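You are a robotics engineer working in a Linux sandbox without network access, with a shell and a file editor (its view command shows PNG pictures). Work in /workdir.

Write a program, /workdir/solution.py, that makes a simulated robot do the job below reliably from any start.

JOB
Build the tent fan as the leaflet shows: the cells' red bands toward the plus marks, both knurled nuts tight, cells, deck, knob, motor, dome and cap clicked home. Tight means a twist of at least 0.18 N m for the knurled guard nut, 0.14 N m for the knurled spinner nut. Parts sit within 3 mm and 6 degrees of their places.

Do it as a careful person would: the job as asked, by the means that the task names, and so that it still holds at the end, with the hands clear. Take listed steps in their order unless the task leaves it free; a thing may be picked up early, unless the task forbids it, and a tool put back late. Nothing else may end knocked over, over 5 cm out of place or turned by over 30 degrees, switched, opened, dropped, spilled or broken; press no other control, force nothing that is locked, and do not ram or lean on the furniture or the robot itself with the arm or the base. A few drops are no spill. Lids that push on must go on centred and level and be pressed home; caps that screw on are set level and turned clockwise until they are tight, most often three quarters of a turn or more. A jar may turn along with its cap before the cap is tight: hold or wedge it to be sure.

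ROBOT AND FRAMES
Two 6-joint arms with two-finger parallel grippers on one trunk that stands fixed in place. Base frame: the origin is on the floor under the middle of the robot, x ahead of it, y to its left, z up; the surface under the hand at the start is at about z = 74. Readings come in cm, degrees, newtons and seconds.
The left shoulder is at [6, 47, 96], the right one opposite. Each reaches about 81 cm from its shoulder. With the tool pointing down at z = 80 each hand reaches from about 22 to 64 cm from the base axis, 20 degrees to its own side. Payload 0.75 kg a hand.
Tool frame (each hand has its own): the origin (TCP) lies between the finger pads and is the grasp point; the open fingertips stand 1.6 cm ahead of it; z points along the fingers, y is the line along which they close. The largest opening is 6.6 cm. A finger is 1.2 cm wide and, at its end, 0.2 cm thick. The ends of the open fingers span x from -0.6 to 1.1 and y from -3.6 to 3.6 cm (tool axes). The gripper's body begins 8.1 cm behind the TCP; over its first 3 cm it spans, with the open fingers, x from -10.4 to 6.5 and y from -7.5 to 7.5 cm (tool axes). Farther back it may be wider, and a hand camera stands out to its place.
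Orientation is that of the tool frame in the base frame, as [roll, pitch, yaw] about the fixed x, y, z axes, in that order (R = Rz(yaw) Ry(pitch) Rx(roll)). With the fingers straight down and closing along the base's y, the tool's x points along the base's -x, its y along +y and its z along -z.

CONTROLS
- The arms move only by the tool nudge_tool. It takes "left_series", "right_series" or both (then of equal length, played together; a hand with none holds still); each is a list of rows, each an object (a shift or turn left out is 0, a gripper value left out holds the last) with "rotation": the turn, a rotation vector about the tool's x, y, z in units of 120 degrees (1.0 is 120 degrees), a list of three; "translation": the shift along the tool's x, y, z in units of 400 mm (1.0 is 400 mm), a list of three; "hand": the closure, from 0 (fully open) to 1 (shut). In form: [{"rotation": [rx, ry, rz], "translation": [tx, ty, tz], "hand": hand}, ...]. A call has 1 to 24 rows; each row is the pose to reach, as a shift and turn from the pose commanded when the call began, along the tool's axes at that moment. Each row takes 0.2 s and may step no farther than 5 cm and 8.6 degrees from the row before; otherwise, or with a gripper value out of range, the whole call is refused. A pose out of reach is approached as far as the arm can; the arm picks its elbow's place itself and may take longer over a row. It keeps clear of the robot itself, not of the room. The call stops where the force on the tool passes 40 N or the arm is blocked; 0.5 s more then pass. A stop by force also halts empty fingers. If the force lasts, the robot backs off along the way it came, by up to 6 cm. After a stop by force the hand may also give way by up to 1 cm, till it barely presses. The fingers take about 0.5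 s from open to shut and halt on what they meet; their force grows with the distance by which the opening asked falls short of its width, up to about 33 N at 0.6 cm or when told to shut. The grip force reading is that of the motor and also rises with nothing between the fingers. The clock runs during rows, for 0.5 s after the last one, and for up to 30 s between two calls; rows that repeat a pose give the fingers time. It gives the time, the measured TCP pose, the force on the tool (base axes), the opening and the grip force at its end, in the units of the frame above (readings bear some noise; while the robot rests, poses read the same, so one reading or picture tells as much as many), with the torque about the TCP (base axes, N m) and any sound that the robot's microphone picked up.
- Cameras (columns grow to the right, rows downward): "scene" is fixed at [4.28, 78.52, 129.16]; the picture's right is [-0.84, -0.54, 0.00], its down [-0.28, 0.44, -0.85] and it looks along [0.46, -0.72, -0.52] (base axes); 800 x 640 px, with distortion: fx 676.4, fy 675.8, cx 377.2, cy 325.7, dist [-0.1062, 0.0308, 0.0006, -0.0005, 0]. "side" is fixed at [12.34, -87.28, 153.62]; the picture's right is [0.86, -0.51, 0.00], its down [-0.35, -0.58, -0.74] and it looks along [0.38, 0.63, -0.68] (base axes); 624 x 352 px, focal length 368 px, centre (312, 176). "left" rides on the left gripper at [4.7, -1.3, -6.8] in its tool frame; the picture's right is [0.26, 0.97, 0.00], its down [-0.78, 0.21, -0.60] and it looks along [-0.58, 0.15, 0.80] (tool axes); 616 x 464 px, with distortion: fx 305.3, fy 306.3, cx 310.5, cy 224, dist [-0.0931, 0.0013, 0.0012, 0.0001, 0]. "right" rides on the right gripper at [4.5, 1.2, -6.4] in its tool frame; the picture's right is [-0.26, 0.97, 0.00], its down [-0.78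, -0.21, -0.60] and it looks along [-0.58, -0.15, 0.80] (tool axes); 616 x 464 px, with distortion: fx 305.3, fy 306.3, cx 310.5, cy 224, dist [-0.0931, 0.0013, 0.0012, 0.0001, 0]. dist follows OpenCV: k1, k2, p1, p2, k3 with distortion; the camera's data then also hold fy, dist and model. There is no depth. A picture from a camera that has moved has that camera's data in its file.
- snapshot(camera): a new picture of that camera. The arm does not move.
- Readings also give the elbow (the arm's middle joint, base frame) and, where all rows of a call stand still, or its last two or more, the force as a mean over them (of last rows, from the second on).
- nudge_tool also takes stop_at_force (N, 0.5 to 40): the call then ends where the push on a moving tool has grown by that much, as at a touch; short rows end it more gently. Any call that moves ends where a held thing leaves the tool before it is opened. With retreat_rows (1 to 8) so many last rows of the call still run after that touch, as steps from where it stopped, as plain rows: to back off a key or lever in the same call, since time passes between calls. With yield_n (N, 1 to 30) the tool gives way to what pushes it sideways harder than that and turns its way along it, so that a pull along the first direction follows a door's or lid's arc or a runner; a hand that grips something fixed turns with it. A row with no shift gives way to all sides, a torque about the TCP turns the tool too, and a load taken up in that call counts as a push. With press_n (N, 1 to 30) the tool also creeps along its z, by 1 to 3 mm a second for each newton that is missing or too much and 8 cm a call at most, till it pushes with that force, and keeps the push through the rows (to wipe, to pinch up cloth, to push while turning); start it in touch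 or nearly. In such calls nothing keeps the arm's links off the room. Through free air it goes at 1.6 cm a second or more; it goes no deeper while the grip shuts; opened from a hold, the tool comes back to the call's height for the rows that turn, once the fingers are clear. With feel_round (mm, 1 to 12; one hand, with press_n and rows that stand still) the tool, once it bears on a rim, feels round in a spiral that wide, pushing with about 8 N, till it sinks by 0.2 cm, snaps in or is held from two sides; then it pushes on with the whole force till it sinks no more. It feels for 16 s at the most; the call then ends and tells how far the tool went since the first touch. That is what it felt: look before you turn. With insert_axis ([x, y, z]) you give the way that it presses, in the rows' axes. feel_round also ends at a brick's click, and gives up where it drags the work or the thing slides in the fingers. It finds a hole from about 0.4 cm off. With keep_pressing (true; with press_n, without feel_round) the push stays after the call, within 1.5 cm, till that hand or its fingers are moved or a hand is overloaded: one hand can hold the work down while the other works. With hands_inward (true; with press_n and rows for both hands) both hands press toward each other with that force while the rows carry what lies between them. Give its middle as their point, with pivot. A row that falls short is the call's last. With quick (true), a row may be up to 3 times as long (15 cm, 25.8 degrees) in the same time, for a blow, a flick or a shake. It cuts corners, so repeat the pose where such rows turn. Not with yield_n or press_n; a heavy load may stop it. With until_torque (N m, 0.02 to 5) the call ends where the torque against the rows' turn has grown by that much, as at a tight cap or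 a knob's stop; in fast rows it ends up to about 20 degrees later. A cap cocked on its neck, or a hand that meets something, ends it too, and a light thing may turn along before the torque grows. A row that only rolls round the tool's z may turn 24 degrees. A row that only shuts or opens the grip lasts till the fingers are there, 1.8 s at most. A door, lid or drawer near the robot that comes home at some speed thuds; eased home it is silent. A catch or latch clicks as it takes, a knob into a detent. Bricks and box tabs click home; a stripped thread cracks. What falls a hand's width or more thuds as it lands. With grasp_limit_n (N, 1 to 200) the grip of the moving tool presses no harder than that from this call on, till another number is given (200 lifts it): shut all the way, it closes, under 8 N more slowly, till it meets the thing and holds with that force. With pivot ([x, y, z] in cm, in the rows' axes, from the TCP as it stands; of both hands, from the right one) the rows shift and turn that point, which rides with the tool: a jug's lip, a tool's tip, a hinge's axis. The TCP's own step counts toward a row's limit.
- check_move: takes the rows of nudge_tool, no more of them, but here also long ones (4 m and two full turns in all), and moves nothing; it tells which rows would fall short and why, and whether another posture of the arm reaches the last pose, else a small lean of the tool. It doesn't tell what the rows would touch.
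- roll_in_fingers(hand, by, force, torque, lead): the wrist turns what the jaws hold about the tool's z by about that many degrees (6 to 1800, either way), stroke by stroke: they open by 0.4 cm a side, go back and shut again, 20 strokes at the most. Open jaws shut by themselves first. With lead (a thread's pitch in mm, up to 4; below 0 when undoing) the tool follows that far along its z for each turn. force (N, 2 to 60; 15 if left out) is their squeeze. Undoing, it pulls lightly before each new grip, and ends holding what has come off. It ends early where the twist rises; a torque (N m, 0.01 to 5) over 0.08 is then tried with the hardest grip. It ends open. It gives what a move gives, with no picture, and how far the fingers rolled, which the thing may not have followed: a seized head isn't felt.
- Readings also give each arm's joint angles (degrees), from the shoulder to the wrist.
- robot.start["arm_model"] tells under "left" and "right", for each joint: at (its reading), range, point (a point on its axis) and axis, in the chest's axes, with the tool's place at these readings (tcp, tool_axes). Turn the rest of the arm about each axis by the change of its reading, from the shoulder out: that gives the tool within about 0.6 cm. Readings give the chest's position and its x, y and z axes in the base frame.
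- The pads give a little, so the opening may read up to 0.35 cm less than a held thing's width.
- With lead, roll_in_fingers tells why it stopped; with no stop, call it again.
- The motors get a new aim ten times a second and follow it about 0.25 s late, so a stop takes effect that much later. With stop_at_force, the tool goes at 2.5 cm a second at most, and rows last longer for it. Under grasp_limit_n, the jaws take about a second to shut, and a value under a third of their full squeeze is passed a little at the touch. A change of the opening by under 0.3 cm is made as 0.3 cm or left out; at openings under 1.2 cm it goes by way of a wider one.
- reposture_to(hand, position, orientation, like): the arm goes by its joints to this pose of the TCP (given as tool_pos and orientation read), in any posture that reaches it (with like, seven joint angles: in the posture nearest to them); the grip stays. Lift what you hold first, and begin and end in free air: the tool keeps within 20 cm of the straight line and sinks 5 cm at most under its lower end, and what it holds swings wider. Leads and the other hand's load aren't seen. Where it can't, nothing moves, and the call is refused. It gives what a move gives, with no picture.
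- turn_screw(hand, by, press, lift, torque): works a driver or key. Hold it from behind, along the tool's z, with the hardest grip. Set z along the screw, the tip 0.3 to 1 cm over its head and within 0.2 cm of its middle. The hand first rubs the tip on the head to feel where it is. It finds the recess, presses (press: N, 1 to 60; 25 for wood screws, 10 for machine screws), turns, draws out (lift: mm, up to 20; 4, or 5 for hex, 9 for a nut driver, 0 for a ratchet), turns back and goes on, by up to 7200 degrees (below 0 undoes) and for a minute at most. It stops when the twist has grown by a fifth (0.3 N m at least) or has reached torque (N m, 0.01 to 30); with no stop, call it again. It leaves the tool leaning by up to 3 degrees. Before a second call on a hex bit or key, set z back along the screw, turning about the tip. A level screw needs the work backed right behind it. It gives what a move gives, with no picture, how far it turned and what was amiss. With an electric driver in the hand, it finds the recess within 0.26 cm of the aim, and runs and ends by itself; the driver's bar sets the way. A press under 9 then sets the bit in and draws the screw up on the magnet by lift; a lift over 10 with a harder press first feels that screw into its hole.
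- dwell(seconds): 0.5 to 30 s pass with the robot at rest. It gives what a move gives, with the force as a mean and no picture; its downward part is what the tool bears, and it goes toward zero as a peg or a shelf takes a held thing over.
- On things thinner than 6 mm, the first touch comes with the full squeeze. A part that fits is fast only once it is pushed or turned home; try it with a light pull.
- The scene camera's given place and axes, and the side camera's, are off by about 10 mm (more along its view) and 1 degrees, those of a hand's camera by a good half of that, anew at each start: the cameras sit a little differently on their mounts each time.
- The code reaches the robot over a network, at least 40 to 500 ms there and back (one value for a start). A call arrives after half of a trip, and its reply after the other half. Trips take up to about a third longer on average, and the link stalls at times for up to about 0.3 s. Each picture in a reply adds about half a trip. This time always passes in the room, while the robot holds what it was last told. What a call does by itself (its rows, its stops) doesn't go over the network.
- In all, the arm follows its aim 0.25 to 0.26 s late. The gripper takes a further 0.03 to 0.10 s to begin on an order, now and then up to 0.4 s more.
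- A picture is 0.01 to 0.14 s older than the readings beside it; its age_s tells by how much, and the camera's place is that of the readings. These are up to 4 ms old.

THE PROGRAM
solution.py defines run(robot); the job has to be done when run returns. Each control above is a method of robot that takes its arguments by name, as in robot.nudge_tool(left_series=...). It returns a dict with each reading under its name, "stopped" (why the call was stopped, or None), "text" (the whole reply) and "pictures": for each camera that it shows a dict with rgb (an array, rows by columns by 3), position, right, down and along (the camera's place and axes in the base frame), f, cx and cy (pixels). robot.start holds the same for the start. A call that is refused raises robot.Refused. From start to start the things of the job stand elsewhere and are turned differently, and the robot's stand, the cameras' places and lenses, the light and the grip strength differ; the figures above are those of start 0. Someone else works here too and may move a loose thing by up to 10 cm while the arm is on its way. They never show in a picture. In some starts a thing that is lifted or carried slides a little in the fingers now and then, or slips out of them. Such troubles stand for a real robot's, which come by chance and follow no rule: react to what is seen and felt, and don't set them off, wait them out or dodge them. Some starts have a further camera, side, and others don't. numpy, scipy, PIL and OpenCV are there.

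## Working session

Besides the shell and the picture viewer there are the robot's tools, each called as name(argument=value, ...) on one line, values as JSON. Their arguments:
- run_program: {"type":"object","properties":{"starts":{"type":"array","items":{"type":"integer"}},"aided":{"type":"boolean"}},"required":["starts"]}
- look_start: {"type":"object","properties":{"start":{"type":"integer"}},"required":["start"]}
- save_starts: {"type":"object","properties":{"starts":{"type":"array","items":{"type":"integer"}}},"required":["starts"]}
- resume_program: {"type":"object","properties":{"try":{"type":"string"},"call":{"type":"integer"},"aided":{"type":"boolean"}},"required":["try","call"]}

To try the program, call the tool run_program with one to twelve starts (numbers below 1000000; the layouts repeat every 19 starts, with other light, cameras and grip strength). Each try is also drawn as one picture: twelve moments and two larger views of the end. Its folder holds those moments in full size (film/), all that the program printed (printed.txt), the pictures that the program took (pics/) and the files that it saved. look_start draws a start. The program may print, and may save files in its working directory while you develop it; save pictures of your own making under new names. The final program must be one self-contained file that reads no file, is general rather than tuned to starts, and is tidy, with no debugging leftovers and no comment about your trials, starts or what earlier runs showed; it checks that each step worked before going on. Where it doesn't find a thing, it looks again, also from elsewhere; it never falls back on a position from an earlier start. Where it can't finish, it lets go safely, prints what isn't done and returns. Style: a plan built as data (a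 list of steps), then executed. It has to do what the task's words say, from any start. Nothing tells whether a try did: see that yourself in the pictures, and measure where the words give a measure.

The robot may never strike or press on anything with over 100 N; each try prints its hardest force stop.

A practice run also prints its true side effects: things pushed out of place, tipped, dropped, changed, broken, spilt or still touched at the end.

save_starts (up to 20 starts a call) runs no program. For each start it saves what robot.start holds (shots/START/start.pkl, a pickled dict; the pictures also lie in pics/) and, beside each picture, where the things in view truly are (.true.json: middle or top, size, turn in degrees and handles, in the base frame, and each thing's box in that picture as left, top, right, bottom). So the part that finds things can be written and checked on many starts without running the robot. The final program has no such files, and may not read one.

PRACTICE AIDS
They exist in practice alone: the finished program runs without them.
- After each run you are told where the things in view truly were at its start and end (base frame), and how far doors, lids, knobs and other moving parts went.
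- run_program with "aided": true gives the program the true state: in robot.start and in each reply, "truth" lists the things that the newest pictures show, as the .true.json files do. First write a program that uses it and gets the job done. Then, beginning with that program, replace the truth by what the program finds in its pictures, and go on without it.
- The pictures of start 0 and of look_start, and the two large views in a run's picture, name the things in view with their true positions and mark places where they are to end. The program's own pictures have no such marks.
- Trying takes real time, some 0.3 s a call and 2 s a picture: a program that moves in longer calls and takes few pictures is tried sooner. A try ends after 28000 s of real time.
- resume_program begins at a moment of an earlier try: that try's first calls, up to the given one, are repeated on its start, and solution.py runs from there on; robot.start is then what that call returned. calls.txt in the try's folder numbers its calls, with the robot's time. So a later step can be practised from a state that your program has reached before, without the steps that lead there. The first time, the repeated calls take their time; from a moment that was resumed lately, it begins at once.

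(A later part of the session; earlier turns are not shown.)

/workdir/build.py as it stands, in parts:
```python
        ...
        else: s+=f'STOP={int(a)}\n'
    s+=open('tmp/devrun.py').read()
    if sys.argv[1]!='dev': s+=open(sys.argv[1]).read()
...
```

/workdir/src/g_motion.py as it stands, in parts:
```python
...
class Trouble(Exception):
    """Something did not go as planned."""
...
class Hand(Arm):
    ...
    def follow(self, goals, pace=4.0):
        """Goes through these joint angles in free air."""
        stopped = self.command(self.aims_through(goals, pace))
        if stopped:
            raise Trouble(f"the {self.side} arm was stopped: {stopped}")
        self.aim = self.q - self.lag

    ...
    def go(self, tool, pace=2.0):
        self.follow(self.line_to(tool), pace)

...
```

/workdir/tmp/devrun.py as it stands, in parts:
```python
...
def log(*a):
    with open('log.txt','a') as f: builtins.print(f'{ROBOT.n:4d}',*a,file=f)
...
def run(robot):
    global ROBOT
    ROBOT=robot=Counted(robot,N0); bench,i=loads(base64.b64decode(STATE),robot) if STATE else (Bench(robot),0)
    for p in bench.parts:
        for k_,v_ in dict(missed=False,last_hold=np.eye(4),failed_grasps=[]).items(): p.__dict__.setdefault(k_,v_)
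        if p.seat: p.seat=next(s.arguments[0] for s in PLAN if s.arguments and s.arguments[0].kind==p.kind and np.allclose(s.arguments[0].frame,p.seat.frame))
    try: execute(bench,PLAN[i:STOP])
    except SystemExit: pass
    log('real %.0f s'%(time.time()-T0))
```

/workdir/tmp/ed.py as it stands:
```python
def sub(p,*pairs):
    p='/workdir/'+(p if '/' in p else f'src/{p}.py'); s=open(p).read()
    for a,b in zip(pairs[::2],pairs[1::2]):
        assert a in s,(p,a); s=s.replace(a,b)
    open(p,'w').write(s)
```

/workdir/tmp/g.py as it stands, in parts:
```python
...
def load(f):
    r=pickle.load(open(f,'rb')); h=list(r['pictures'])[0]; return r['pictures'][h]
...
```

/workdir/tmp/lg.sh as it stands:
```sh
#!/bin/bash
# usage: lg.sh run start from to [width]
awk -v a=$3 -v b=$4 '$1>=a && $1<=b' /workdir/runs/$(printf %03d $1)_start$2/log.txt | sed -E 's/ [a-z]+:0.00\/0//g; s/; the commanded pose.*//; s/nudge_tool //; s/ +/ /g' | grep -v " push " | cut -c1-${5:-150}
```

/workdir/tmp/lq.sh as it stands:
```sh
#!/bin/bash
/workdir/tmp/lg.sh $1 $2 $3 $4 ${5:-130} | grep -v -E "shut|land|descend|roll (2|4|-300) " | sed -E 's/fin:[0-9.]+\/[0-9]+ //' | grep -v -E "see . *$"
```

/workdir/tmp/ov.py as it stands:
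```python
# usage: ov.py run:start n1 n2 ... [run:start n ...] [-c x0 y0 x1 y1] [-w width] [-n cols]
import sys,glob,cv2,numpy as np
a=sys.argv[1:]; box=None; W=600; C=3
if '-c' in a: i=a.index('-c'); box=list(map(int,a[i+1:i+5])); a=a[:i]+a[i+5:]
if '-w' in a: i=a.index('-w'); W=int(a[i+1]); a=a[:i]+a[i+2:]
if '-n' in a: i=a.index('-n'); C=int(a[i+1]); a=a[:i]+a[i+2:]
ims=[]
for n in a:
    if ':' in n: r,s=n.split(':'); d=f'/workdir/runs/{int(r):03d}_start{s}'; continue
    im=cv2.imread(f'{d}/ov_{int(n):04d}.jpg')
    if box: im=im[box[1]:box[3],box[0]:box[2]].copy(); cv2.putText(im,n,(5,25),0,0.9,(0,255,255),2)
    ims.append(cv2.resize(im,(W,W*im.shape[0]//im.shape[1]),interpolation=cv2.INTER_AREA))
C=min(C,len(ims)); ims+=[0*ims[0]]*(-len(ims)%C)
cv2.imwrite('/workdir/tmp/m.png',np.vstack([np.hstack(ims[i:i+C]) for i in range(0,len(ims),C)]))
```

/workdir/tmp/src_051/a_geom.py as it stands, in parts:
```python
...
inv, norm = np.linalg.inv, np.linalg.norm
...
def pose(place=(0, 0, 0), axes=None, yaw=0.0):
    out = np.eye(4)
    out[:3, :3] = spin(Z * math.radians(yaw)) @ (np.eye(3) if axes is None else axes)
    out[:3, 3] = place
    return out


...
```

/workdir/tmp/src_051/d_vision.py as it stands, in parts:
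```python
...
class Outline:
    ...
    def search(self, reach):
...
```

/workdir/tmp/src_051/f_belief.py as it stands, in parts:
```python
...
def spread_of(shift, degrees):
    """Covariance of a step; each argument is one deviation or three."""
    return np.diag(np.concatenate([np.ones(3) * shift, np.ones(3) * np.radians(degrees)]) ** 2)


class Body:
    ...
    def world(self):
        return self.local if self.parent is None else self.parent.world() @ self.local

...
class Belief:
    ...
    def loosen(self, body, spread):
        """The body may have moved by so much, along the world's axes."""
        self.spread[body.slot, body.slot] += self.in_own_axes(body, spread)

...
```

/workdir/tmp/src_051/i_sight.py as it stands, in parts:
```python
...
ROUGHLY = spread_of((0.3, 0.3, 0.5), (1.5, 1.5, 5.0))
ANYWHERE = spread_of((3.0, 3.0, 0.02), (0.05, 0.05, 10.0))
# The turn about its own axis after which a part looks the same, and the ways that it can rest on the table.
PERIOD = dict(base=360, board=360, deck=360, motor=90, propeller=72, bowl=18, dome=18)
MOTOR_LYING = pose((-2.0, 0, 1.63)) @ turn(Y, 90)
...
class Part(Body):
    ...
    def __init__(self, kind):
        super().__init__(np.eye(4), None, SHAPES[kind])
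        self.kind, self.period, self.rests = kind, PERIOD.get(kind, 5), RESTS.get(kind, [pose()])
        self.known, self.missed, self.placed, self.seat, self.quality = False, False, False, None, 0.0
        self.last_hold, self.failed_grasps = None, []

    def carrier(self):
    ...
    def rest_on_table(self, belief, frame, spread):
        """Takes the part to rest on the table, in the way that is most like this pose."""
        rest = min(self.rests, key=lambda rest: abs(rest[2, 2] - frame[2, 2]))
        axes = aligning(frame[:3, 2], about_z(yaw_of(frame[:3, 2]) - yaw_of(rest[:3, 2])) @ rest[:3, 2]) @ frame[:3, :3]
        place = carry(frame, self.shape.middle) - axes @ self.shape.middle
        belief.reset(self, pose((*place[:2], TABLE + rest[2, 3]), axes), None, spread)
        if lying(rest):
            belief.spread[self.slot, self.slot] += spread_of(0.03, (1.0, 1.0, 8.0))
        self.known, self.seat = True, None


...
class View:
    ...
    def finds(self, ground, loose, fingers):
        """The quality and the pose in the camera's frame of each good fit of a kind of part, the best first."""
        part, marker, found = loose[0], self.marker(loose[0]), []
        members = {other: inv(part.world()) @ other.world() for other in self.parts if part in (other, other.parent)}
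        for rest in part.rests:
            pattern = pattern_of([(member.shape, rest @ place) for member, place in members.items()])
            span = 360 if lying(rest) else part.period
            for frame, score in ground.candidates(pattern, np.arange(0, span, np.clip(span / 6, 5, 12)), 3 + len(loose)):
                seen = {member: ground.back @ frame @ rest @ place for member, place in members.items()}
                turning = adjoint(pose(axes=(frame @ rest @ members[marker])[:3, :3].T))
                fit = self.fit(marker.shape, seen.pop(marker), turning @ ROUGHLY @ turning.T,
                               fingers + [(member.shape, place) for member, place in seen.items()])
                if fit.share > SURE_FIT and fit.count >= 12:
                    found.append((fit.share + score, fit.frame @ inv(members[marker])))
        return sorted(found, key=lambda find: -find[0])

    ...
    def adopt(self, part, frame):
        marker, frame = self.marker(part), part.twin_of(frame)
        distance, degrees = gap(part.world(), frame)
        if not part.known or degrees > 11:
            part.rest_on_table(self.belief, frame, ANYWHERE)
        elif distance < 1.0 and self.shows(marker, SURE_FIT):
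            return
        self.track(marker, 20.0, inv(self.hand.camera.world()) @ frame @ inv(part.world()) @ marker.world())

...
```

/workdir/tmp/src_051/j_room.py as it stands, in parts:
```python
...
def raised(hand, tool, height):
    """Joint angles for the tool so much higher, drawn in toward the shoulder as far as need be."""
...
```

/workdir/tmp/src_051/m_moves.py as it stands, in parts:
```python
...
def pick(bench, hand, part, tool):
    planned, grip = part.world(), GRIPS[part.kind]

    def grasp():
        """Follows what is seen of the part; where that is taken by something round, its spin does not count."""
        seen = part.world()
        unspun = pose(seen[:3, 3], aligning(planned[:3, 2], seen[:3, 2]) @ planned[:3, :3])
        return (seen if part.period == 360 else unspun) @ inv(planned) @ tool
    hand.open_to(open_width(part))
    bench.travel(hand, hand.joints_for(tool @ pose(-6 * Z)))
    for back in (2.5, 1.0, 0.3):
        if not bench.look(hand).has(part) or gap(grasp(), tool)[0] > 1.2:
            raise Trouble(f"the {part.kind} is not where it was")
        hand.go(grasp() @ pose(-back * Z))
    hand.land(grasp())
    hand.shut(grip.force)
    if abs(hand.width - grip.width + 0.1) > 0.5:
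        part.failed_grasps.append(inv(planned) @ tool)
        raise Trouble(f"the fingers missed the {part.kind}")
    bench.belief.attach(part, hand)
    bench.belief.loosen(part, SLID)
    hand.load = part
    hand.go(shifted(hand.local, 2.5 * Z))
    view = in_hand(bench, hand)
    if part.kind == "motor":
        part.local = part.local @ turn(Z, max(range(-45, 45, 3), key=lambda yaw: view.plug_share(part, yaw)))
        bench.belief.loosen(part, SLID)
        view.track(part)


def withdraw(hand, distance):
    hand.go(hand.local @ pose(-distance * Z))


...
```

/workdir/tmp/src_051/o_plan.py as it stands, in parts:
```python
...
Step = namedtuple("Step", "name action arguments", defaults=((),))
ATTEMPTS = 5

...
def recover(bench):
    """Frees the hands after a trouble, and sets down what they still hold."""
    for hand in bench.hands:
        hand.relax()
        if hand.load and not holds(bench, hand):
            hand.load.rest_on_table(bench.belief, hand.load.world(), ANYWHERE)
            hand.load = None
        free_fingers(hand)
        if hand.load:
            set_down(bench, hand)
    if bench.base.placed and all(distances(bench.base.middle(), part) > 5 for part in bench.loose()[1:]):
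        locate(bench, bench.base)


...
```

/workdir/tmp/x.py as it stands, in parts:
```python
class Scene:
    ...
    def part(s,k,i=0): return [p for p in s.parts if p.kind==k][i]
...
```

View /workdir/tmp/m.png

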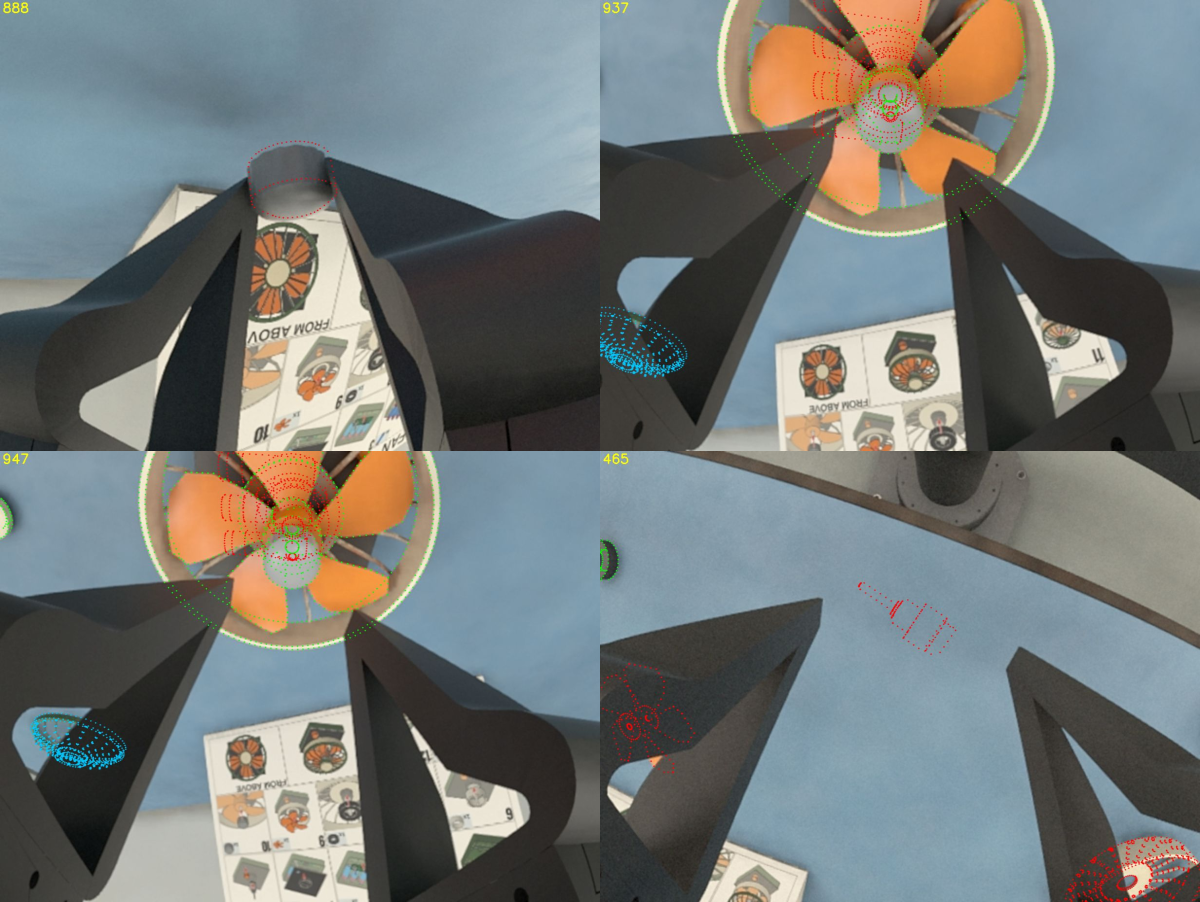

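```bash
cd /workdir && cat > tmp/e102.py <<'EOF'
from ed import sub
sub('i_sight','''ANYWHERE = spread_of((3.0, 3.0, 0.02), (0.05, 0.05, 10.0))
''','''ANYWHERE = spread_of((3.0, 3.0, 0.02), (0.05, 0.05, 10.0))
PERCHED = spread_of((0.1, 0.1, 0.6), (6.0, 6.0, 1.0))
''',
'''        self.last_hold, self.failed_grasps = None, []
''','''        self.last_hold, self.failed_grasps, self.fallen = None, [], False
''',
'''        """Takes the part to rest on the table, in the way that is most like this pose."""
''','''        """Takes the part to rest on the table in the way most like this pose; a fallen one may lie on another."""
''',
'''axes), None, spread)
''','''axes), None, spread + self.fallen * PERCHED)
''',
'''        for rest in part.rests:
            pattern''','''        roughly = ROUGHLY + part.fallen * PERCHED
        for rest in part.rests:
            pattern''',
'turning @ ROUGHLY @ turning.T','turning @ roughly @ turning.T',
'''        if not part.known or degrees > 11:
''','''        if not part.known or degrees > 11 or part.fallen and distance > 1.0:
''')
sub('m_moves','''            raise Trouble(f"the {part.kind} is not where it was")
''','''            bench.belief.loosen(part, PERCHED)
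            raise Trouble(f"the {part.kind} is not where it was")
''',
'''    hand.load = part
''','''    hand.load, part.fallen = part, False
''',
'''    hand.go(hand.local @ pose(-distance * Z))
''','''    """Backs off along the fingers, as nearly as the arm's reach allows."""
    backs = np.linspace(0, distance, 2 + distance // 2)[1:]
    hand.follow([raised(hand, hand.local @ pose(-back * Z), 0) for back in backs], 2.0)
''')
sub('o_plan','''            hand.load.rest_on_table(bench.belief, hand.load.world(), ANYWHERE)
''','''            hand.load.fallen = True
            hand.load.rest_on_table(bench.belief, hand.load.world(), ANYWHERE)
''','ATTEMPTS = 5','ATTEMPTS = 6')
sub('tmp/devrun.py','dict(missed=False,','dict(fallen=False,missed=False,')
EOF
(cd tmp && ../py e102.py); grep -n USABLE src/e_arm.py; ls runs/053_start76/state*; ./py build.py dev 10 runs/053_start76/state_0030_3.bin
```

```text
6:USABLE = np.array([[-169, 169], [-98, 70], [23, 172], [-169, 169], [15, 120], [-169, 169]])
runs/053_start76/state_0000_0.bin
runs/053_start76/state_0012_1.bin
runs/053_start76/state_0030_2.bin
runs/053_start76/state_0030_3.bin
```

resume_program(try="053_start76", call=30, aided=true)

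```text
start 76: the program ran to its end; ended at 747 s after 533 calls; force stops 2, the hardest at 52 N; side effects: none; picture: runs/054_start76/film.png
truly, at the start (base frame, cm): tent fan base middle [48.9, -5.3, 75.5], turned 173.0 degrees; speed board middle [31.8, -26.1, 75.6], turned 35.0 degrees; lamp sleeve middle [32.1, 27.2, 75.4], turned -17.0 degrees; rear guard bowl middle [67.5, 27.7, 75.9], turned -94.0 degrees; propeller middle [58.6, -38.3, 75.2], turned 93.0 degrees; red-banded cell middle [40.1, 45.9, 74.9], turned -164.0 degrees; red-banded cell middle [33.2, 14.8, 74.9], turned 26.0 degrees; red-banded cell middle [40.2, 8.1, 74.9], turned -46.0 degrees; red-banded cell middle [31.8, 4.8, 74.9], turned -137.0 degrees; motor deck middle [51.5, 10.5, 74.9], turned -90.0 degrees; speed knob middle [59.9, -15.3, 74.7], turned -37.0 degrees; fan motor middle [44.1, 29.3, 75.6], turned 135.0 degrees; knurled guard nut middle [51.0, -23.2, 74.6], turned 59.0 degrees; knurled spinner nut middle [45.9, -35.5, 74.8], turned 30.0 degrees; domed guard middle [48.1, -58.6, 76.1], turned 72.0 degrees; hub cap middle [42.9, -27.6, 74.7], turned 50.0 degrees
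truly, at the end (base frame, cm): tent fan base middle [51.9, 44.4, 75.5], turned -108.0 degrees; speed board middle [47.9, 44.5, 77.1], turned -107.0 degrees; lamp sleeve middle [32.1, 27.2, 75.4], turned -17.0 degrees; rear guard bowl middle [67.5, 27.7, 75.9], turned -94.0 degrees; propeller middle [58.6, -38.3, 75.2], turned 93.0 degrees; red-banded cell middle [55.1, 47.8, 75.5], turned -109.0 degrees; red-banded cell middle [52.4, 39.8, 75.5], turned -108.0 degrees; red-banded cell middle [54.2, 45.1, 75.5], turned -109.0 degrees; red-banded cell middle [53.3, 42.4, 75.6], turned -108.0 degrees; motor deck middle [53.0, 43.9, 77.7], turned -111.0 degrees; speed knob middle [59.9, -15.3, 74.7], turned -37.0 degrees; fan motor middle [44.1, 29.3, 75.6], turned 135.0 degrees; knurled guard nut middle [51.0, -23.2, 74.6], turned 59.0 degrees; knurled spinner nut middle [45.9, -35.5, 74.8], turned 30.0 degrees; domed guard middle [48.1, -58.6, 76.1], turned 72.0 degrees; hub cap middle [42.9, -27.6, 74.7], turned 50.0 degrees
bring the base there: the left arm was stopped: stopped in row 8 (left hand): the held thing left the tool; the commanded pose is now the measured one
fit the deck: a catch does not click
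fit the deck: a catch does not click
fit the deck: a catch does not click
fit the deck: a catch does not click
fit the deck: a catch does not click
fit the deck: a catch does not click
Not done: fit the deck
```

```bash
cd /workdir && tmp/lq.sh 54 76 47 80 120 | head -14; n=$(grep "===== 8" runs/054_start76/log.txt | awk '{print $1}'); tmp/lg.sh 54 76 $n $((n+135)) 130 | sed -E 's/fin:[0-9.]+\/[0-9]+ //; s/ cell:[0-9.\/]+//g'| grep -v -E "see . *$"
```

```text
 47 ## stopped in row 8 (left hand): the held thing left the tool
 47 TROUBLE bring the base there the left arm was stopped: stopped in row 8 (left hand): the held thing left the tool
 47 recover 
 49 see l base*:0.09/191 base!4.7
 52 find base
 55 see l base:0.84/444 
 55 pick base left at [48.94 0.61 76.28] tilt 4 q [ 50. 58. 49. -4. 75. -46.]
 59 see l base:0.84/247 
 61 see l base:0.77/261 
 63 see l base:0.78/231 
 68 see l base*:0.80/206 
 68 put base at [52. 44. 74.] w 0.24
 71 see l base*:0.73/199 bowl:0.42/15 
 77 find base
 266 see l base:0.78/309 
 266 settle cell [0. 0.03 0.01] tilt 0.4
 266 ===== 8 fit the speed board 305 s
 266 find board
 269 see r boar:0.88/112 
 269 pick board right at [ 31.29 -26.67 75.6 ] tilt 0 q [ 38. 22. 128. 2. 30. 5.]
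 278 land short -0.04 F 3.1
 279 shut 25 w 1.3
 281 see r boar*:0.71/273 
 281 put board at [34. 2. 74.] w 1.3
 283 see r boar*:0.72/281 
 285 land short -0.10 F 1.6
 289 find board
 294 see l boar:0.91/132 
 294 pick board left at [33.99 2.03 75.6 ] tilt 0 q [ 59. 51. 68. -0. 61. -58.]
 304 land short -0.07 F 0.9
 305 shut 25 w 1.3
 307 see l boar*:0.78/252 
 312 see l boar*:0.72/252 base:0.82/297 
 312 hover None off [0.53 0.16 3.4 ] tilt 7.0 F 2.6 w 1.3 open 0
 314 see l boar*:0.70/256 base:0.79/306 
 316 see l boar*:0.71/259 base:0.86/266 
 318 line_up True off [-0.01 0.11 1.04] tilt 0.3 F 2.7 w 1.3 open 0
 324 descend 1.34 z 77.14 F 12.1
 324 sink True off [-0.08 0.11 -0.05] tilt 0.3 F 12.1 w 1.3 open 0
 325 press None off [-0.1 0.12 -0.07] tilt 0.2 F 12.7 w 1.3 open 0
 329 see l base:0.80/313 boar:0.85/197 
 329 ===== 9 fit the deck 398 s
 329 find deck
 332 see l deck:0.93/251 base:0.86/92 
 332 pick deck left at [51.25 9.88 74.86] tilt 0 q [ 39. 62. 44. -0. 73. 114.]
 335 see l base:0.73/141 boar:0.79/37 
 337 see l base:0.62/73 
 339 see l base:0.80/40 
 341 land short -0.09 F 9.1
 342 shut 200 w 4.44
 344 see l deck*:0.84/393 base:0.59/72 
 347 see l deck*:0.81/409 
 347 peek 
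 349 see l deck*:0.82/402 base:0.88/120 
 351 see l deck*:0.81/410 base:0.53/120 boar:0.60/181 
 352 hover None off [-0.15 0.51 5.15] tilt 1.4 F -3.5 w 4.44 open 0
 354 see l deck*:0.80/412 
 356 see l deck*:0.80/410 
 358 line_up False off [ 0.04 -0.21 1.72] tilt 0.8 F 2.0 w 4.44 open 0
 360 see l deck*:0.80/410 
 360 peek 
 362 see l deck*:0.81/405 base:0.88/120 
 364 see l deck*:0.81/412 base:0.59/115 boar:0.62/175 
 365 hover None off [-0.29 0.31 5.25] tilt 0.8 F -4.4 w 4.44 open 0
 367 see l deck*:0.79/410 
 369 see l deck*:0.80/411 
 371 line_up True off [0.03 0.02 1.92] tilt 0.3 F 1.0 w 4.44 open 0
 379 descend 2.22 z 79.29 F 8.0
 379 sink True off [0.09 0.2 0.31] tilt 0.5 F 8.0 w 4.44 open 0
 387 press None off [0.06 0.25 0.23] tilt 0.6 F 33.2 w 4.44 open 1
 390 press_on deck
 393 see l deck:0.90/278 boar:0.81/11 
 395 see l deck:0.86/341 boar:0.71/17 
 398 come_over [-0.01 -0.12 0.01] q6 60
```

```bash
cd /workdir && ./py tmp/ov.py 54:76 329 339 344 349 351 393 -w 600 -n 3; awk '$1>=340 && $1<=352' runs/054_start76/detail.txt | cut -c1-150; grep -h -A1 -B3 "deck\*" runs/053_start*/log.txt | grep -E "shut" | awk '{print $5}' | tr '\n' ' '
```

```text
340 480.7 l tips [51.41  9.8  75.42] q [ 38.82  61.84  43.45  -0.38  73.89 114.13] F [-5.0, 4.0, 2.0] T [0.03, 0.14, 0.02] w 5.9
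341 481.8 l tips [51.22  9.95 74.81] q [ 38.75  61.64  45.09  -0.15  72.46 114.4 ] F [8.4, -5.5, 9.1] T [0.12, -0.01, -0.05] w 5.88
342 483.2 l tips [51.2   9.92 74.81] q [ 38.75  61.58  45.2   -0.06  72.37 114.47] F [4.5, -2.0, 9.3] T [0.04, -0.03, -0.03] w 4.44
343 484.4 l tips [50.94 10.07 76.86] q [ 38.75  59.63  45.03   0.05  75.21 114.84] F [0.3, -0.8, -5.2] T [-0.02, -0.18, -0.03] w 4.44
345 489.7 l tips [51.85 41.8  81.29] q [ 5.04 30.53 91.67  1.23 56.41 62.88] F [8.7, -0.6, -4.2] T [0.06, 0.11, -0.02] w 4.44
346 490.9 l tips [51.78 43.51 82.19] q [ 3.02 29.36 91.73  0.98 57.66 60.  ] F [0.3, -0.2, -4.2] T [0.04, -0.14, 0.02] w 4.44
348 493.6 l tips [45.97 46.97 82.34] q [ -1.49  19.95 107.62   1.12  50.97  55.11] F [7.3, 0.0, -3.0] T [0.05, 0.13, -0.06] w 4.44
350 497.7 l tips [61.04 37.93 81.75] q [ 8.16 49.61 55.06  1.   74.89 65.31] F [-11.3, 1.1, -0.6] T [-0.06, -0.11, -0.01] w 4.44
352 501.2 l tips [52.41 43.78 82.57] q [ 3.35 29.26 91.05 -0.78 57.39 61.33] F [7.0, 0.4, -3.5] T [-0.08, -0.15, 0.06] w 4.44
4.43 4.43 4.48 4.45 4.41 4.45 4.45 4.46 4.47 4.43 4.42 4.45 4.5 4.42 4.47 4.48 4.42 4.44 4.44 4.45 4.48 4.45 
```

View /workdir/tmp/m.png

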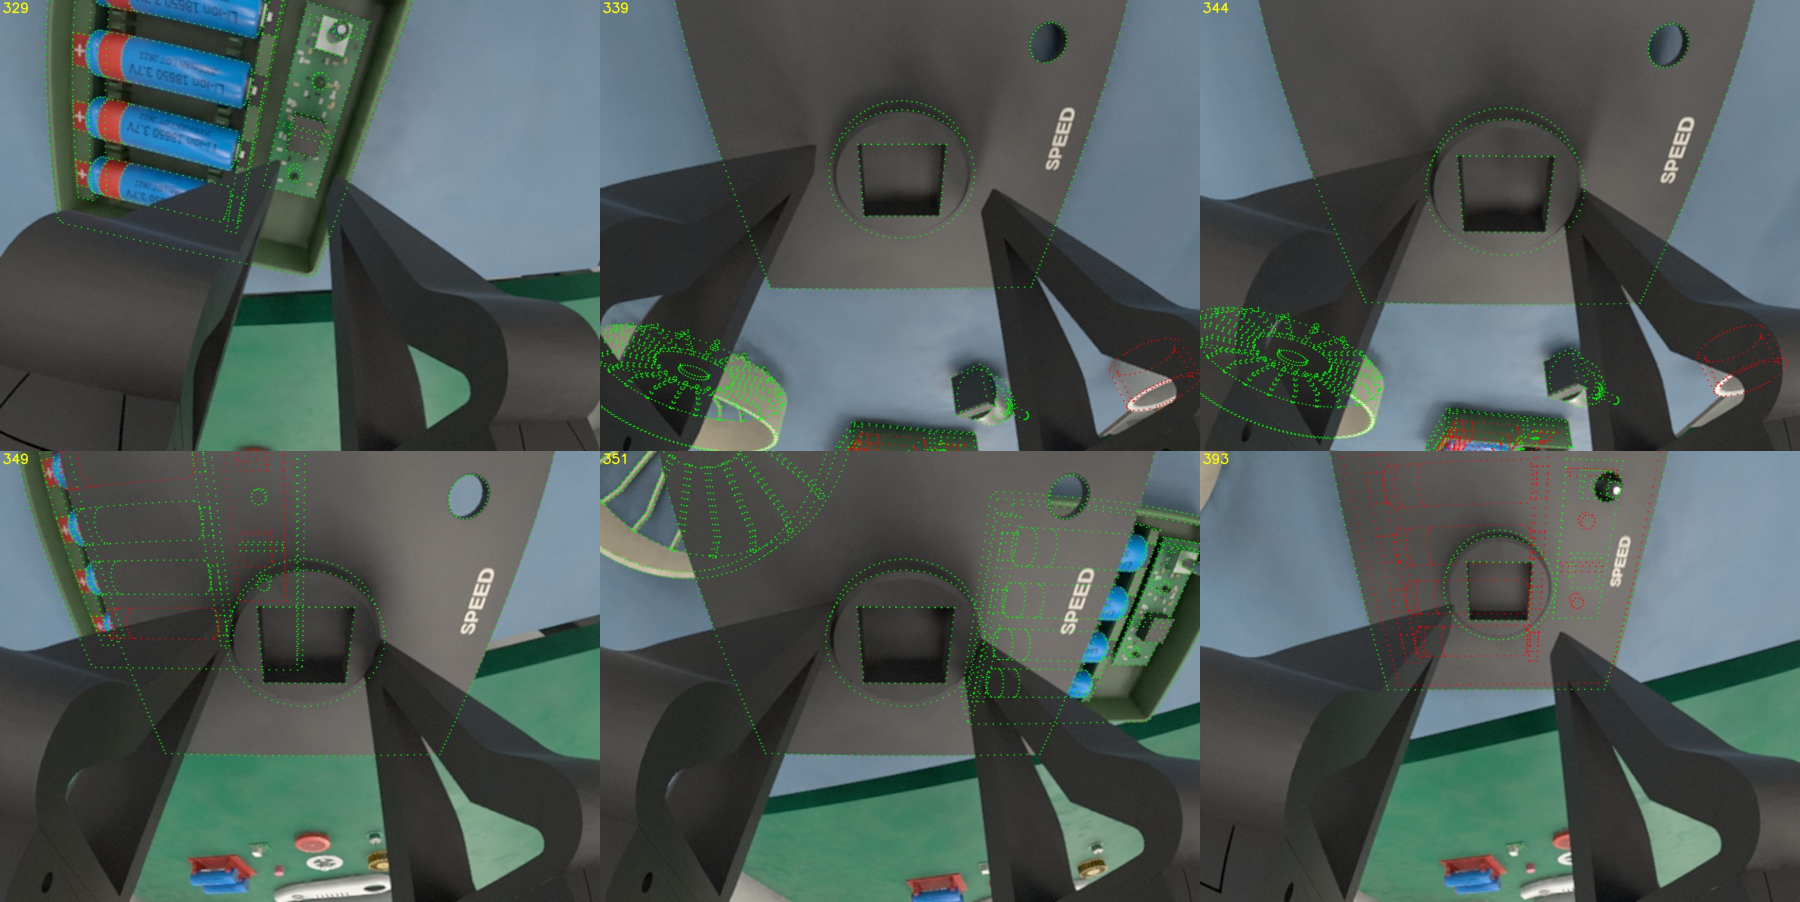

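```bash
cd /workdir && cat > tmp/noclick.py <<'EOF'
import glob,re,sys,os,collections
C=collections.Counter()
for r in sys.argv[1:]:
  for f in sorted(glob.glob(f'runs/{int(r):03d}*/log.txt')):
    L=[l for l in open(f)]
    for i,l in enumerate(L):
        if '=====' in l: step=re.sub(r'\d','',' '.join(l.split()[3:-2])).strip()
        if ' press None' in l:
            C[step]+=1
            if not l.strip().endswith('open 0') and not re.search('sleeve|bowl|nut|prop',step):
                nxt=[]
                for x in L[i+1:]:
                    if '=====' in x: break
                    m=re.search(r'press_on \w+|heard: .*|TROUBLE',x)
                    if m: nxt.append(m[0].replace('heard: ',''))
                print(f[5:-8],step,re.sub(' +',' ',l.strip()),'->',','.join(nxt[:6]))
print(C)
EOF
./py tmp/noclick.py 45 49 51 53 54; for f in runs/05[1345]*/log.txt; do awk -v f=$f '/=====/{on=($0~/deck/)} on&&/line_up True|sink|press None|see .*deck\*.* base:0.[0-9]+\/[0-9][0-9][0-9]/{ if($2=="see"){match($0,/base:[0-9.\/]+/); s=s" "substr($0,RSTART+5,RLENGTH-5)} else {match($0,/\[.*\]/); s=s" "substr($2,1,1) substr($0,RSTART,RLENGTH)} } END{gsub(/ +/," ",s); print substr(f,6,11) s}' $f; done
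```

```text
045_start23 fit the knob 495 press None off [ 0.05 -0.16 -0.74] tilt 0.4 F 38.1 w 2.1 open 1 -> press_on knob,snap
045_start27 fit cell 108 press None off [-0.12 0.13 -0.03] tilt 0.1 F 35.7 w 1.74 open 1 -> press_on cell,snap
045_start27 fit cell 166 press None off [-0. -0.01 0.24] tilt 0.4 F 35.0 w 1.74 open 1 -> press_on cell,snap
045_start27 fit the motor 513 press None off [-0.1 -0.09 0.17] tilt 0.2 F 37.0 w 3.54 open 1 -> press_on motor,snap
045_start30 fit the knob 459 press None off [ 0.13 0.05 -0.08] tilt 0.2 F 35.3 w 2.08 open 1 -> press_on knob,snap
045_start32 fit the cap 1501 press None off [-0.04 -0.1 0.23] tilt 0.3 F 35.1 w 4.06 open 1 -> press_on cap,pop,snap,snap
045_start40 fit the deck 418 press None off [-0. -0.37 0.05] tilt 0.8 F 32.6 w 4.48 open 1 -> press_on deck,TROUBLE,snap
045_start40 fit the knob 579 press None off [ 0.02 -0.19 -0.32] tilt 0.5 F 34.7 w 2.09 open 1 -> press_on knob,snap
049_start41 fit the knob 419 press None off [-0.03 -0.07 -0.22] tilt 1.0 F 34.7 w 1.99 open 1 -> press_on knob,snap
049_start53 fit the knob 430 press None off [ 0.03 0.19 -0.19] tilt 0.4 F 37.3 w 2.0 open 1 -> press_on knob,snap
049_start56 fit the knob 516 press None off [ 0.09 0.22 -0.12] tilt 0.8 F 38.8 w 1.98 open 1 -> press_on knob,snap
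049_start59 fit cell 87 press None off [0.01 0. 0.22] tilt 0.7 F 36.4 w 1.75 open 1 -> press_on cell,snap
049_start59 fit cell 170 press None off [0.01 0.06 0.27] tilt 0.4 F 34.8 w 1.75 open 1 -> press_on cell,snap
049_start59 fit the motor 607 press None off [ 0.05 -0.17 0.39] tilt 0.5 F 34.1 w 3.19 open 1 -> press_on motor,snap
051_start50 fit cell 104 press None off [-0. 0.1 0.25] tilt 0.6 F 34.7 w 1.73 open 1 -> press_on cell,snap
051_start50 fit cell 161 press None off [ 0.03 -0.03 0.21] tilt 0.4 F 35.1 w 1.73 open 1 -> press_on cell,snap
051_start50 fit the motor 756 press None off [ 0.08 -0.04 0.36] tilt 0.2 F 9.2 w 3.19 open 1 -> press_on motor,TROUBLE,press_on motor,TROUBLE,press_on motor,TROUBLE
051_start53 fit the knob 431 press None off [ 0.09 0.21 -0.18] tilt 1.5 F 27.8 w 2.0 open 1 -> press_on knob,snap
051_start56 fit the knob 549 press None off [-0.05 0.02 -0.32] tilt 0.8 F 32.3 w 2.0 open 1 -> press_on knob,snap
051_start59 fit cell 104 press None off [-0.2 0.18 0.21] tilt 0.3 F 37.0 w 1.75 open 1 -> press_on cell,snap
051_start59 fit the motor 614 press None off [-0.05 -0.37 0.21] tilt 2.1 F 37.9 w 3.15 open 1 -> press_on motor,snap
051_start62 fit cell 82 press None off [-0.13 0.16 -0.24] tilt 0.2 F 32.9 w 1.74 open 1 -> press_on cell,snap
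051_start64 fit the deck 376 press None off [ 0.02 -0.39 -0.28] tilt 5.9 F 33.8 w 4.42 open 1 -> press_on deck,snap
051_start67 fit the knob 523 press None off [ 0.13 0.15 -0.41] tilt 0.6 F 34.9 w 1.98 open 1 -> press_on knob,snap
053_start59 fit cell 167 press None off [0.02 0.1 0.32] tilt 0.3 F 32.3 w 1.75 open 1 -> press_on cell,snap
053_start61 fit cell 146 press None off [-0.04 0.05 0.14] tilt 0.9 F 37.9 w 1.73 open 1 -> press_on cell,snap
053_start73 fit the knob 418 press None off [-0.01 0.08 -0.25] tilt 0.2 F 37.0 w 1.98 open 1 -> press_on knob,snap
053_start75 fit the knob 518 press None off [-0.13 0.07 -0.11] tilt 0.3 F 35.0 w 2.01 open 1 -> press_on knob,snap
053_start82 fit the knob 420 press None off [ 0.11 -0.14 -0.45] tilt 1.1 F 35.7 w 2.02 open 1 -> press_on knob,snap
054_start76 fit cell 209 press None off [ 0.04 -0.28 -0.54] tilt 0.9 F 4.6 w 1.56 open 1 -> press_on cell,snap
054_start76 fit the deck 387 press None off [0.06 0.25 0.23] tilt 0.6 F 33.2 w 4.44 open 1 -> press_on deck,TROUBLE,press_on deck,TROUBLE,press_on deck,TROUBLE
Counter({'fit cell': 175, 'fit the deck': 44, 'fit the speed board': 43, 'fit the knob': 41, 'fit the motor': 41, 'fit the sleeve': 40, 'fit the guard bowl': 40, 'fit the guard nut': 40, 'fit the propeller': 39, 'fit the spinner nut': 38, 'fit the dome': 35, 'fit the cap': 35})
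051_start47 0.83/244 l[-0. -0.07 1.96] s[ 0.09 -0.24 0.02] p[ 0.07 -0.23 -0.1 ]
051_start50 0.89/180 l[ 0.02 -0.11 1.93] s[ 0.08 -0.19 0.09] p[ 0.08 -0.13 -0.01]
051_start52
051_start53 0.70/159 l[-0.05 -0.1 1.88] s[0.01 0. 0.08] p[-0. 0.02 -0.05]
051_start56 0.90/111 l[0.05 0.01 1.95] s[-0.23 0.1 0.18] p[-0.19 0.1 0.01]
051_start57 0.86/105 l[-0.08 0.05 1.96] s[-0.09 -0.11 0.08] p[-0.07 -0.08 -0.14]
051_start59 0.70/152 l[ 0.09 -0.07 1.88] s[ 0.02 -0.15 0.03] p[ 0.02 -0.17 -0.08]
051_start61
051_start62 0.82/136 l[-0.05 0.01 1.95] s[-0.19 -0.01 0.08] p[-0.18 0.01 -0.08]
051_start64 0.86/146 0.87/134 l[ 0.01 -0.11 2.08] s[ 0.03 -0.35 0.14] p[ 0.02 -0.39 -0.28]
051_start67 0.72/160 0.77/109 l[ 0.05 -0.05 1.95] s[0.04 0.09 0.05] p[ 0.01 0.05 -0.11]
051_start68 0.83/158 l[ 0.06 -0.02 1.94] s[ 0.09 -0.01 0.04] p[ 0.11 0.05 -0.06]
053_start50 0.91/174 0.86/144 l[-0.12 -0.02 1.96] s[ 0.07 -0.05 0.11] p[ 0.05 -0.05 -0.1 ]
053_start52 0.88/128 0.84/108 l[-0.01 0. 1.92] s[0.26 0.05 0.11] p[ 0.23 0.07 -0.05]
053_start59 0.78/111 0.80/114 0.76/113 l[ 0.03 -0.04 1.97] s[ 0.02 -0.08 0.06] p[ 0.01 -0.11 -0.12]
053_start61 0.75/106 0.74/163 l[-0.04 0.11 1.94] s[0.08 0.2 0.08] p[ 0.09 0.15 -0.07]
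053_start73 l[-0.03 -0.08 1.95] s[-0.18 -0.01 0.06] p[-0.16 -0.03 -0.05]
053_start75 0.84/124 0.80/125 0.70/109 l[-0.04 -0.01 1.93] s[-0.15 0.07 0.06] p[-0.14 0.1 -0.07]
053_start76
053_start78 0.72/146 0.90/131 0.70/144 l[0.07 0.05 1.85] s[ 0.08 -0.07 0.07] p[ 0.02 -0.06 -0.05]
053_start82 0.87/151 l[0.05 0.07 1.87] s[-0.04 -0.07 0.02] p[-0.02 -0.04 -0.1 ]
053_start85 0.87/227 l[0.03 0.03 1.81] s[ 0.02 -0.08 0.01] p[ 0.02 -0.06 -0.13]
053_start88 0.89/195 0.89/199 l[-0.04 0.03 1.85] s[ 0.01 -0.23 0.05] p[ 0.02 -0.24 -0.08]
053_start89 0.86/114 0.89/170 l[0.01 0.07 1.9 ] s[-0.11 -0.04 0.11] p[-0.07 -0.02 -0.04]
054_start76 0.88/120 0.53/120 0.88/120 0.59/115 l[0.03 0.02 1.92] s[0.09 0.2 0.31] p[0.06 0.25 0.23]
```

```bash
cd /workdir && cat > tmp/drift.py <<'EOF'
import glob,re,sys,os,numpy as np
np.set_printoptions(precision=2,suppress=True,linewidth=200)
kind=sys.argv[1]
for r in sys.argv[2:]:
  for f in sorted(glob.glob(f'runs/{int(r):03d}*/log.txt')):
    D={}
    for l in open(f.replace('log.txt','detail.txt')):
        m=re.match(r'(\d+) \S+ (\w) tips \[(.*?)\] q \[(.*?)\] F \[(.*?)\]',l); D[int(m[1])]=(m[2],np.array(m[3].split(),float),np.array(m[4].split(),float),np.array(m[5].split(','),float))
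    on=False
    for l in open(f):
        if '=====' in l: on=kind in l
        if on and 'line_up True' in l: a=int(l.split()[0])
        if on and ' sink ' in l:
            b=int(l.split()[0]); s,p0,q0,_=D[a]; sh=np.array([6,47 if s=='l' else -47]); u=(p0[:2]-sh); R=np.linalg.norm(u); u/=R; v=np.array([-u[1],u[0]])
            print(f[5:16],'R%.0f'%R,' '.join('%d,%d,%d:%.0f'%(100*(D[n][1]-p0)[:2]@u,100*(D[n][1]-p0)[:2]@v,100*(p0-D[n][1])[2],D[n][3][2]) for n in range(a+1,min(b,a+8)+1) if n in D))
EOF
./py tmp/drift.py deck 51 53 54
```

```text
051_start47 R38 -2,0,32:1 4,-1,51:2 2,-3,68:2 2,-3,107:2 9,-9,132:2 4,-11,154:1 8,-4,168:4 15,-5,190:6
051_start50 R41 1,0,28:2 4,0,48:2 6,-1,75:2 5,1,112:1 6,0,134:2 2,-1,157:3 4,3,176:4 6,2,179:7
051_start53 R38 -2,-4,27:1 -1,-3,50:1 3,-5,75:2 6,-4,96:3 14,-6,114:2 8,-5,145:1 8,-2,170:2 10,-2,173:8
051_start56 R42 0,0,34:2 7,-2,51:2 12,-3,75:2 11,-1,106:2 12,-2,126:2 23,-2,151:1 19,-1,173:2 25,0,176:6
051_start57 R46 0,14,26:1 2,15,45:2 2,15,75:2 7,12,107:2 4,15,125:2 4,15,148:2 2,14,169:2 4,15,183:5
051_start59 R43 -7,-4,28:2 0,-4,46:2 4,-3,69:2 1,-3,93:1 2,-4,119:2 4,-3,145:1 1,-13,169:2 0,-10,181:6
051_start62 R39 0,1,32:2 6,0,46:2 6,0,64:2 4,2,90:2 6,2,110:1 6,1,145:1 8,0,171:3 12,1,184:5
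051_start64 R40 5,-3,23:1 11,-3,45:2 12,-5,73:2 14,-5,95:3 18,-6,125:2 18,0,140:3 19,5,159:4 19,11,185:5
051_start67 R46 -9,0,43:1 -6,2,65:1 -4,0,84:2 -2,0,109:2 7,-1,131:1 0,0,157:2 4,8,170:3 10,7,185:4
051_start68 R42 -7,3,34:1 0,2,42:3 0,2,62:1 5,1,87:1 -4,1,123:1 -1,0,140:1 -2,0,182:2 0,1,187:5
053_start50 R41 12,22,28:1 17,22,49:2 7,21,85:2 7,20,117:2 13,21,135:1 1,21,163:2 2,16,181:6 4,17,182:9
053_start52 R42 -7,0,43:1 -7,-2,76:2 -2,-1,102:1 2,0,129:2 3,-2,159:2 18,2,157:3 23,0,173:3 25,-1,178:5
053_start59 R45 6,-1,31:2 0,-2,51:2 0,-3,81:2 -9,-1,107:1 -3,-2,129:1 -2,-2,153:2 -2,-4,171:2 0,-2,187:4
053_start61 R40 -1,-4,23:3 -1,-2,51:2 -2,-7,70:2 1,-6,90:1 4,-17,112:2 2,-17,134:2 1,-16,164:4 0,-10,181:3
053_start73 R48 -5,-2,37:1 -5,0,58:2 0,0,78:1 1,-1,103:1 9,0,128:1 9,0,151:2 12,-5,181:2 14,-3,184:7
053_start75 R42 -4,-5,32:2 0,-5,50:1 2,-4,75:1 -2,-5,104:0 4,-11,129:2 4,-9,150:2 5,-6,178:2 7,-5,185:6
053_start78 R45 -1,0,26:2 2,-2,39:2 7,-3,57:1 2,3,96:2 6,3,118:1 8,3,146:1 8,1,163:2 9,-1,174:5
053_start82 R39 0,-1,24:2 -3,0,57:0 0,0,78:2 0,0,100:2 13,0,117:1 14,0,145:2 12,-5,164:3 11,-6,181:5
053_start85 R38 -4,-5,25:2 -1,-7,42:2 -1,-9,59:2 -2,-6,87:2 -1,-7,107:2 0,-9,135:1 0,-9,154:2 1,-7,173:4
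053_start88 R41 13,-2,17:2 11,-2,40:2 16,-4,64:1 16,-1,87:2 15,-1,119:1 20,-3,140:2 19,-3,165:2 19,-2,179:5
053_start89 R44 1,2,24:2 5,1,40:3 7,1,67:2 6,0,92:2 8,1,109:2 12,0,138:2 12,1,165:1 13,1,177:5
054_start76 R46 -1,-3,31:2 3,-4,50:1 8,-8,77:2 4,-8,95:2 3,-10,125:2 0,-11,146:2 8,-10,156:5 16,-9,160:8
```

```bash
cd /workdir && grep -n "passed its limit" runs/054_start76/log.txt | cut -c1-130; awk '$1>=190 && $1<=222' runs/054_start76/log.txt | grep -v " see " | cut -c1-130; awk '$1>=200 && $1<=211' runs/054_start76/detail.txt | cut -c1-150
```

```text
117: 209      ## nudge_tool stopped in row 3 (left hand): the force on the tool passed its limit at 52 N (the readings are from af
297: 495      ## nudge_tool stopped in row 2 (left hand): the force on the tool passed its limit at 42 N (the readings are from af
 193   line_up True off [ 0.02 -0.01  1.54] tilt 1.0 F 2.4 w 1.73 open 0
 196   descend 1.84 z 77.79 F 6.5
 197   push 4 z 77.61 lag -0.08 F 5.3 
 197   ease True off [-0.    0.13  0.93] tilt 1.2 F 5.3 w 1.73 open 0
 198   push 0 z 77.50 lag -0.11 F 2.9 
 201   descend 1.12 z 77.29 F 8.9
 201   sink True off [-0.03  0.18  0.61] tilt 1.2 F 8.9 w 1.73 open 0
 202   push 4 z 77.28 lag 0.09 F 10.8 
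 203   push 8 z 77.28 lag 0.10 F 12.6 
 204   push 12 z 77.27 lag 0.09 F 17.5 
 205   push 16 z 77.25 lag 0.08 F 20.6 
 206   push 20 z 77.25 lag 0.10 F 23.2 
 207   push 24 z 77.17 lag 0.02 F 27.1 
 208   push 28 z 76.99 lag -0.08 F 27.4 
 209      ## nudge_tool stopped in row 3 (left hand): the force on the tool passed its limit at 52 N (the readings are from after 
 209   push 31 z 76.14 lag -0.75 F 4.6 
 209   press None off [ 0.04 -0.28 -0.54] tilt 0.9 F 4.6 w 1.56 open 1
 210   push 0 z 76.15 lag 0.01 F 2.6 
 212 press_on cell
 220   come_over [ 0.07 -0.02  0.  ] q6 -16
200 298.4 l tips [54.5  44.55 75.81] q [  2.04  38.93  88.42   1.16  48.64 -17.19] F [-0.3, 0.7, 4.9] T [-0.02, 0.07, -0.05] w 1.73
201 299.4 l tips [54.51 44.56 75.73] q [  2.03  39.04  88.4    1.17  48.55 -17.2 ] F [-3.1, 0.4, 8.9] T [0.05, 0.25, -0.01] w 1.73
202 300.4 l tips [54.54 44.56 75.72] q [  2.02  39.03  88.44   1.21  48.42 -17.24] F [-2.4, 1.0, 10.8] T [0.01, 0.0, 0.02] w 1.73
203 301.6 l tips [54.53 44.56 75.72] q [  2.03  39.08  88.34   1.17  48.57 -17.2 ] F [-3.1, 0.4, 12.6] T [0.05, -0.19, 0.02] w 1.73
204 302.9 l tips [54.55 44.56 75.71] q [  2.02  39.06  88.41   1.21  48.42 -17.24] F [-3.2, 0.9, 17.5] T [0.02, -0.19, 0.0] w 1.73
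205 304.1 l tips [54.54 44.57 75.69] q [  1.96  39.1   88.38   1.34  48.44 -17.38] F [1.7, -0.1, 20.6] T [0.12, -0.01, -0.06] w 1.73
206 305.3 l tips [54.55 44.57 75.69] q [  1.96  39.11  88.35   1.34  48.46 -17.38] F [2.8, 0.4, 23.2] T [0.16, 0.16, 0.03] w 1.73
207 306.6 l tips [54.54 44.57 75.61] q [  1.95  39.13  88.52   1.38  48.18 -17.43] F [2.9, -0.1, 27.1] T [0.06, 0.09, -0.03] w 1.73
208 307.8 l tips [54.53 44.59 75.43] q [  1.93  39.32  88.57   1.39  47.94 -17.46] F [4.9, 0.6, 27.4] T [-0.01, 0.16, 0.02] w 1.73
209 309.2 l tips [54.05 44.64 74.58] q [  1.88  40.2   88.83   1.4   47.84 -17.53] F [-2.6, 0.4, 4.6] T [-0.07, -0.05, 0.03] w 1.56
210 310.2 l tips [54.04 44.64 74.59] q [  1.88  40.18  88.86   1.4   47.83 -17.53] F [0.2, 0.8, 2.6] T [0.13, -0.1, -0.01] w 1.56
211 311.2 l tips [54.12 44.57 74.6 ] q [  1.94  40.18  88.85   1.48  47.66 -17.53] F [2.8, -1.0, -0.3] T [-0.04, 0.16, 0.04] w 2.26
```

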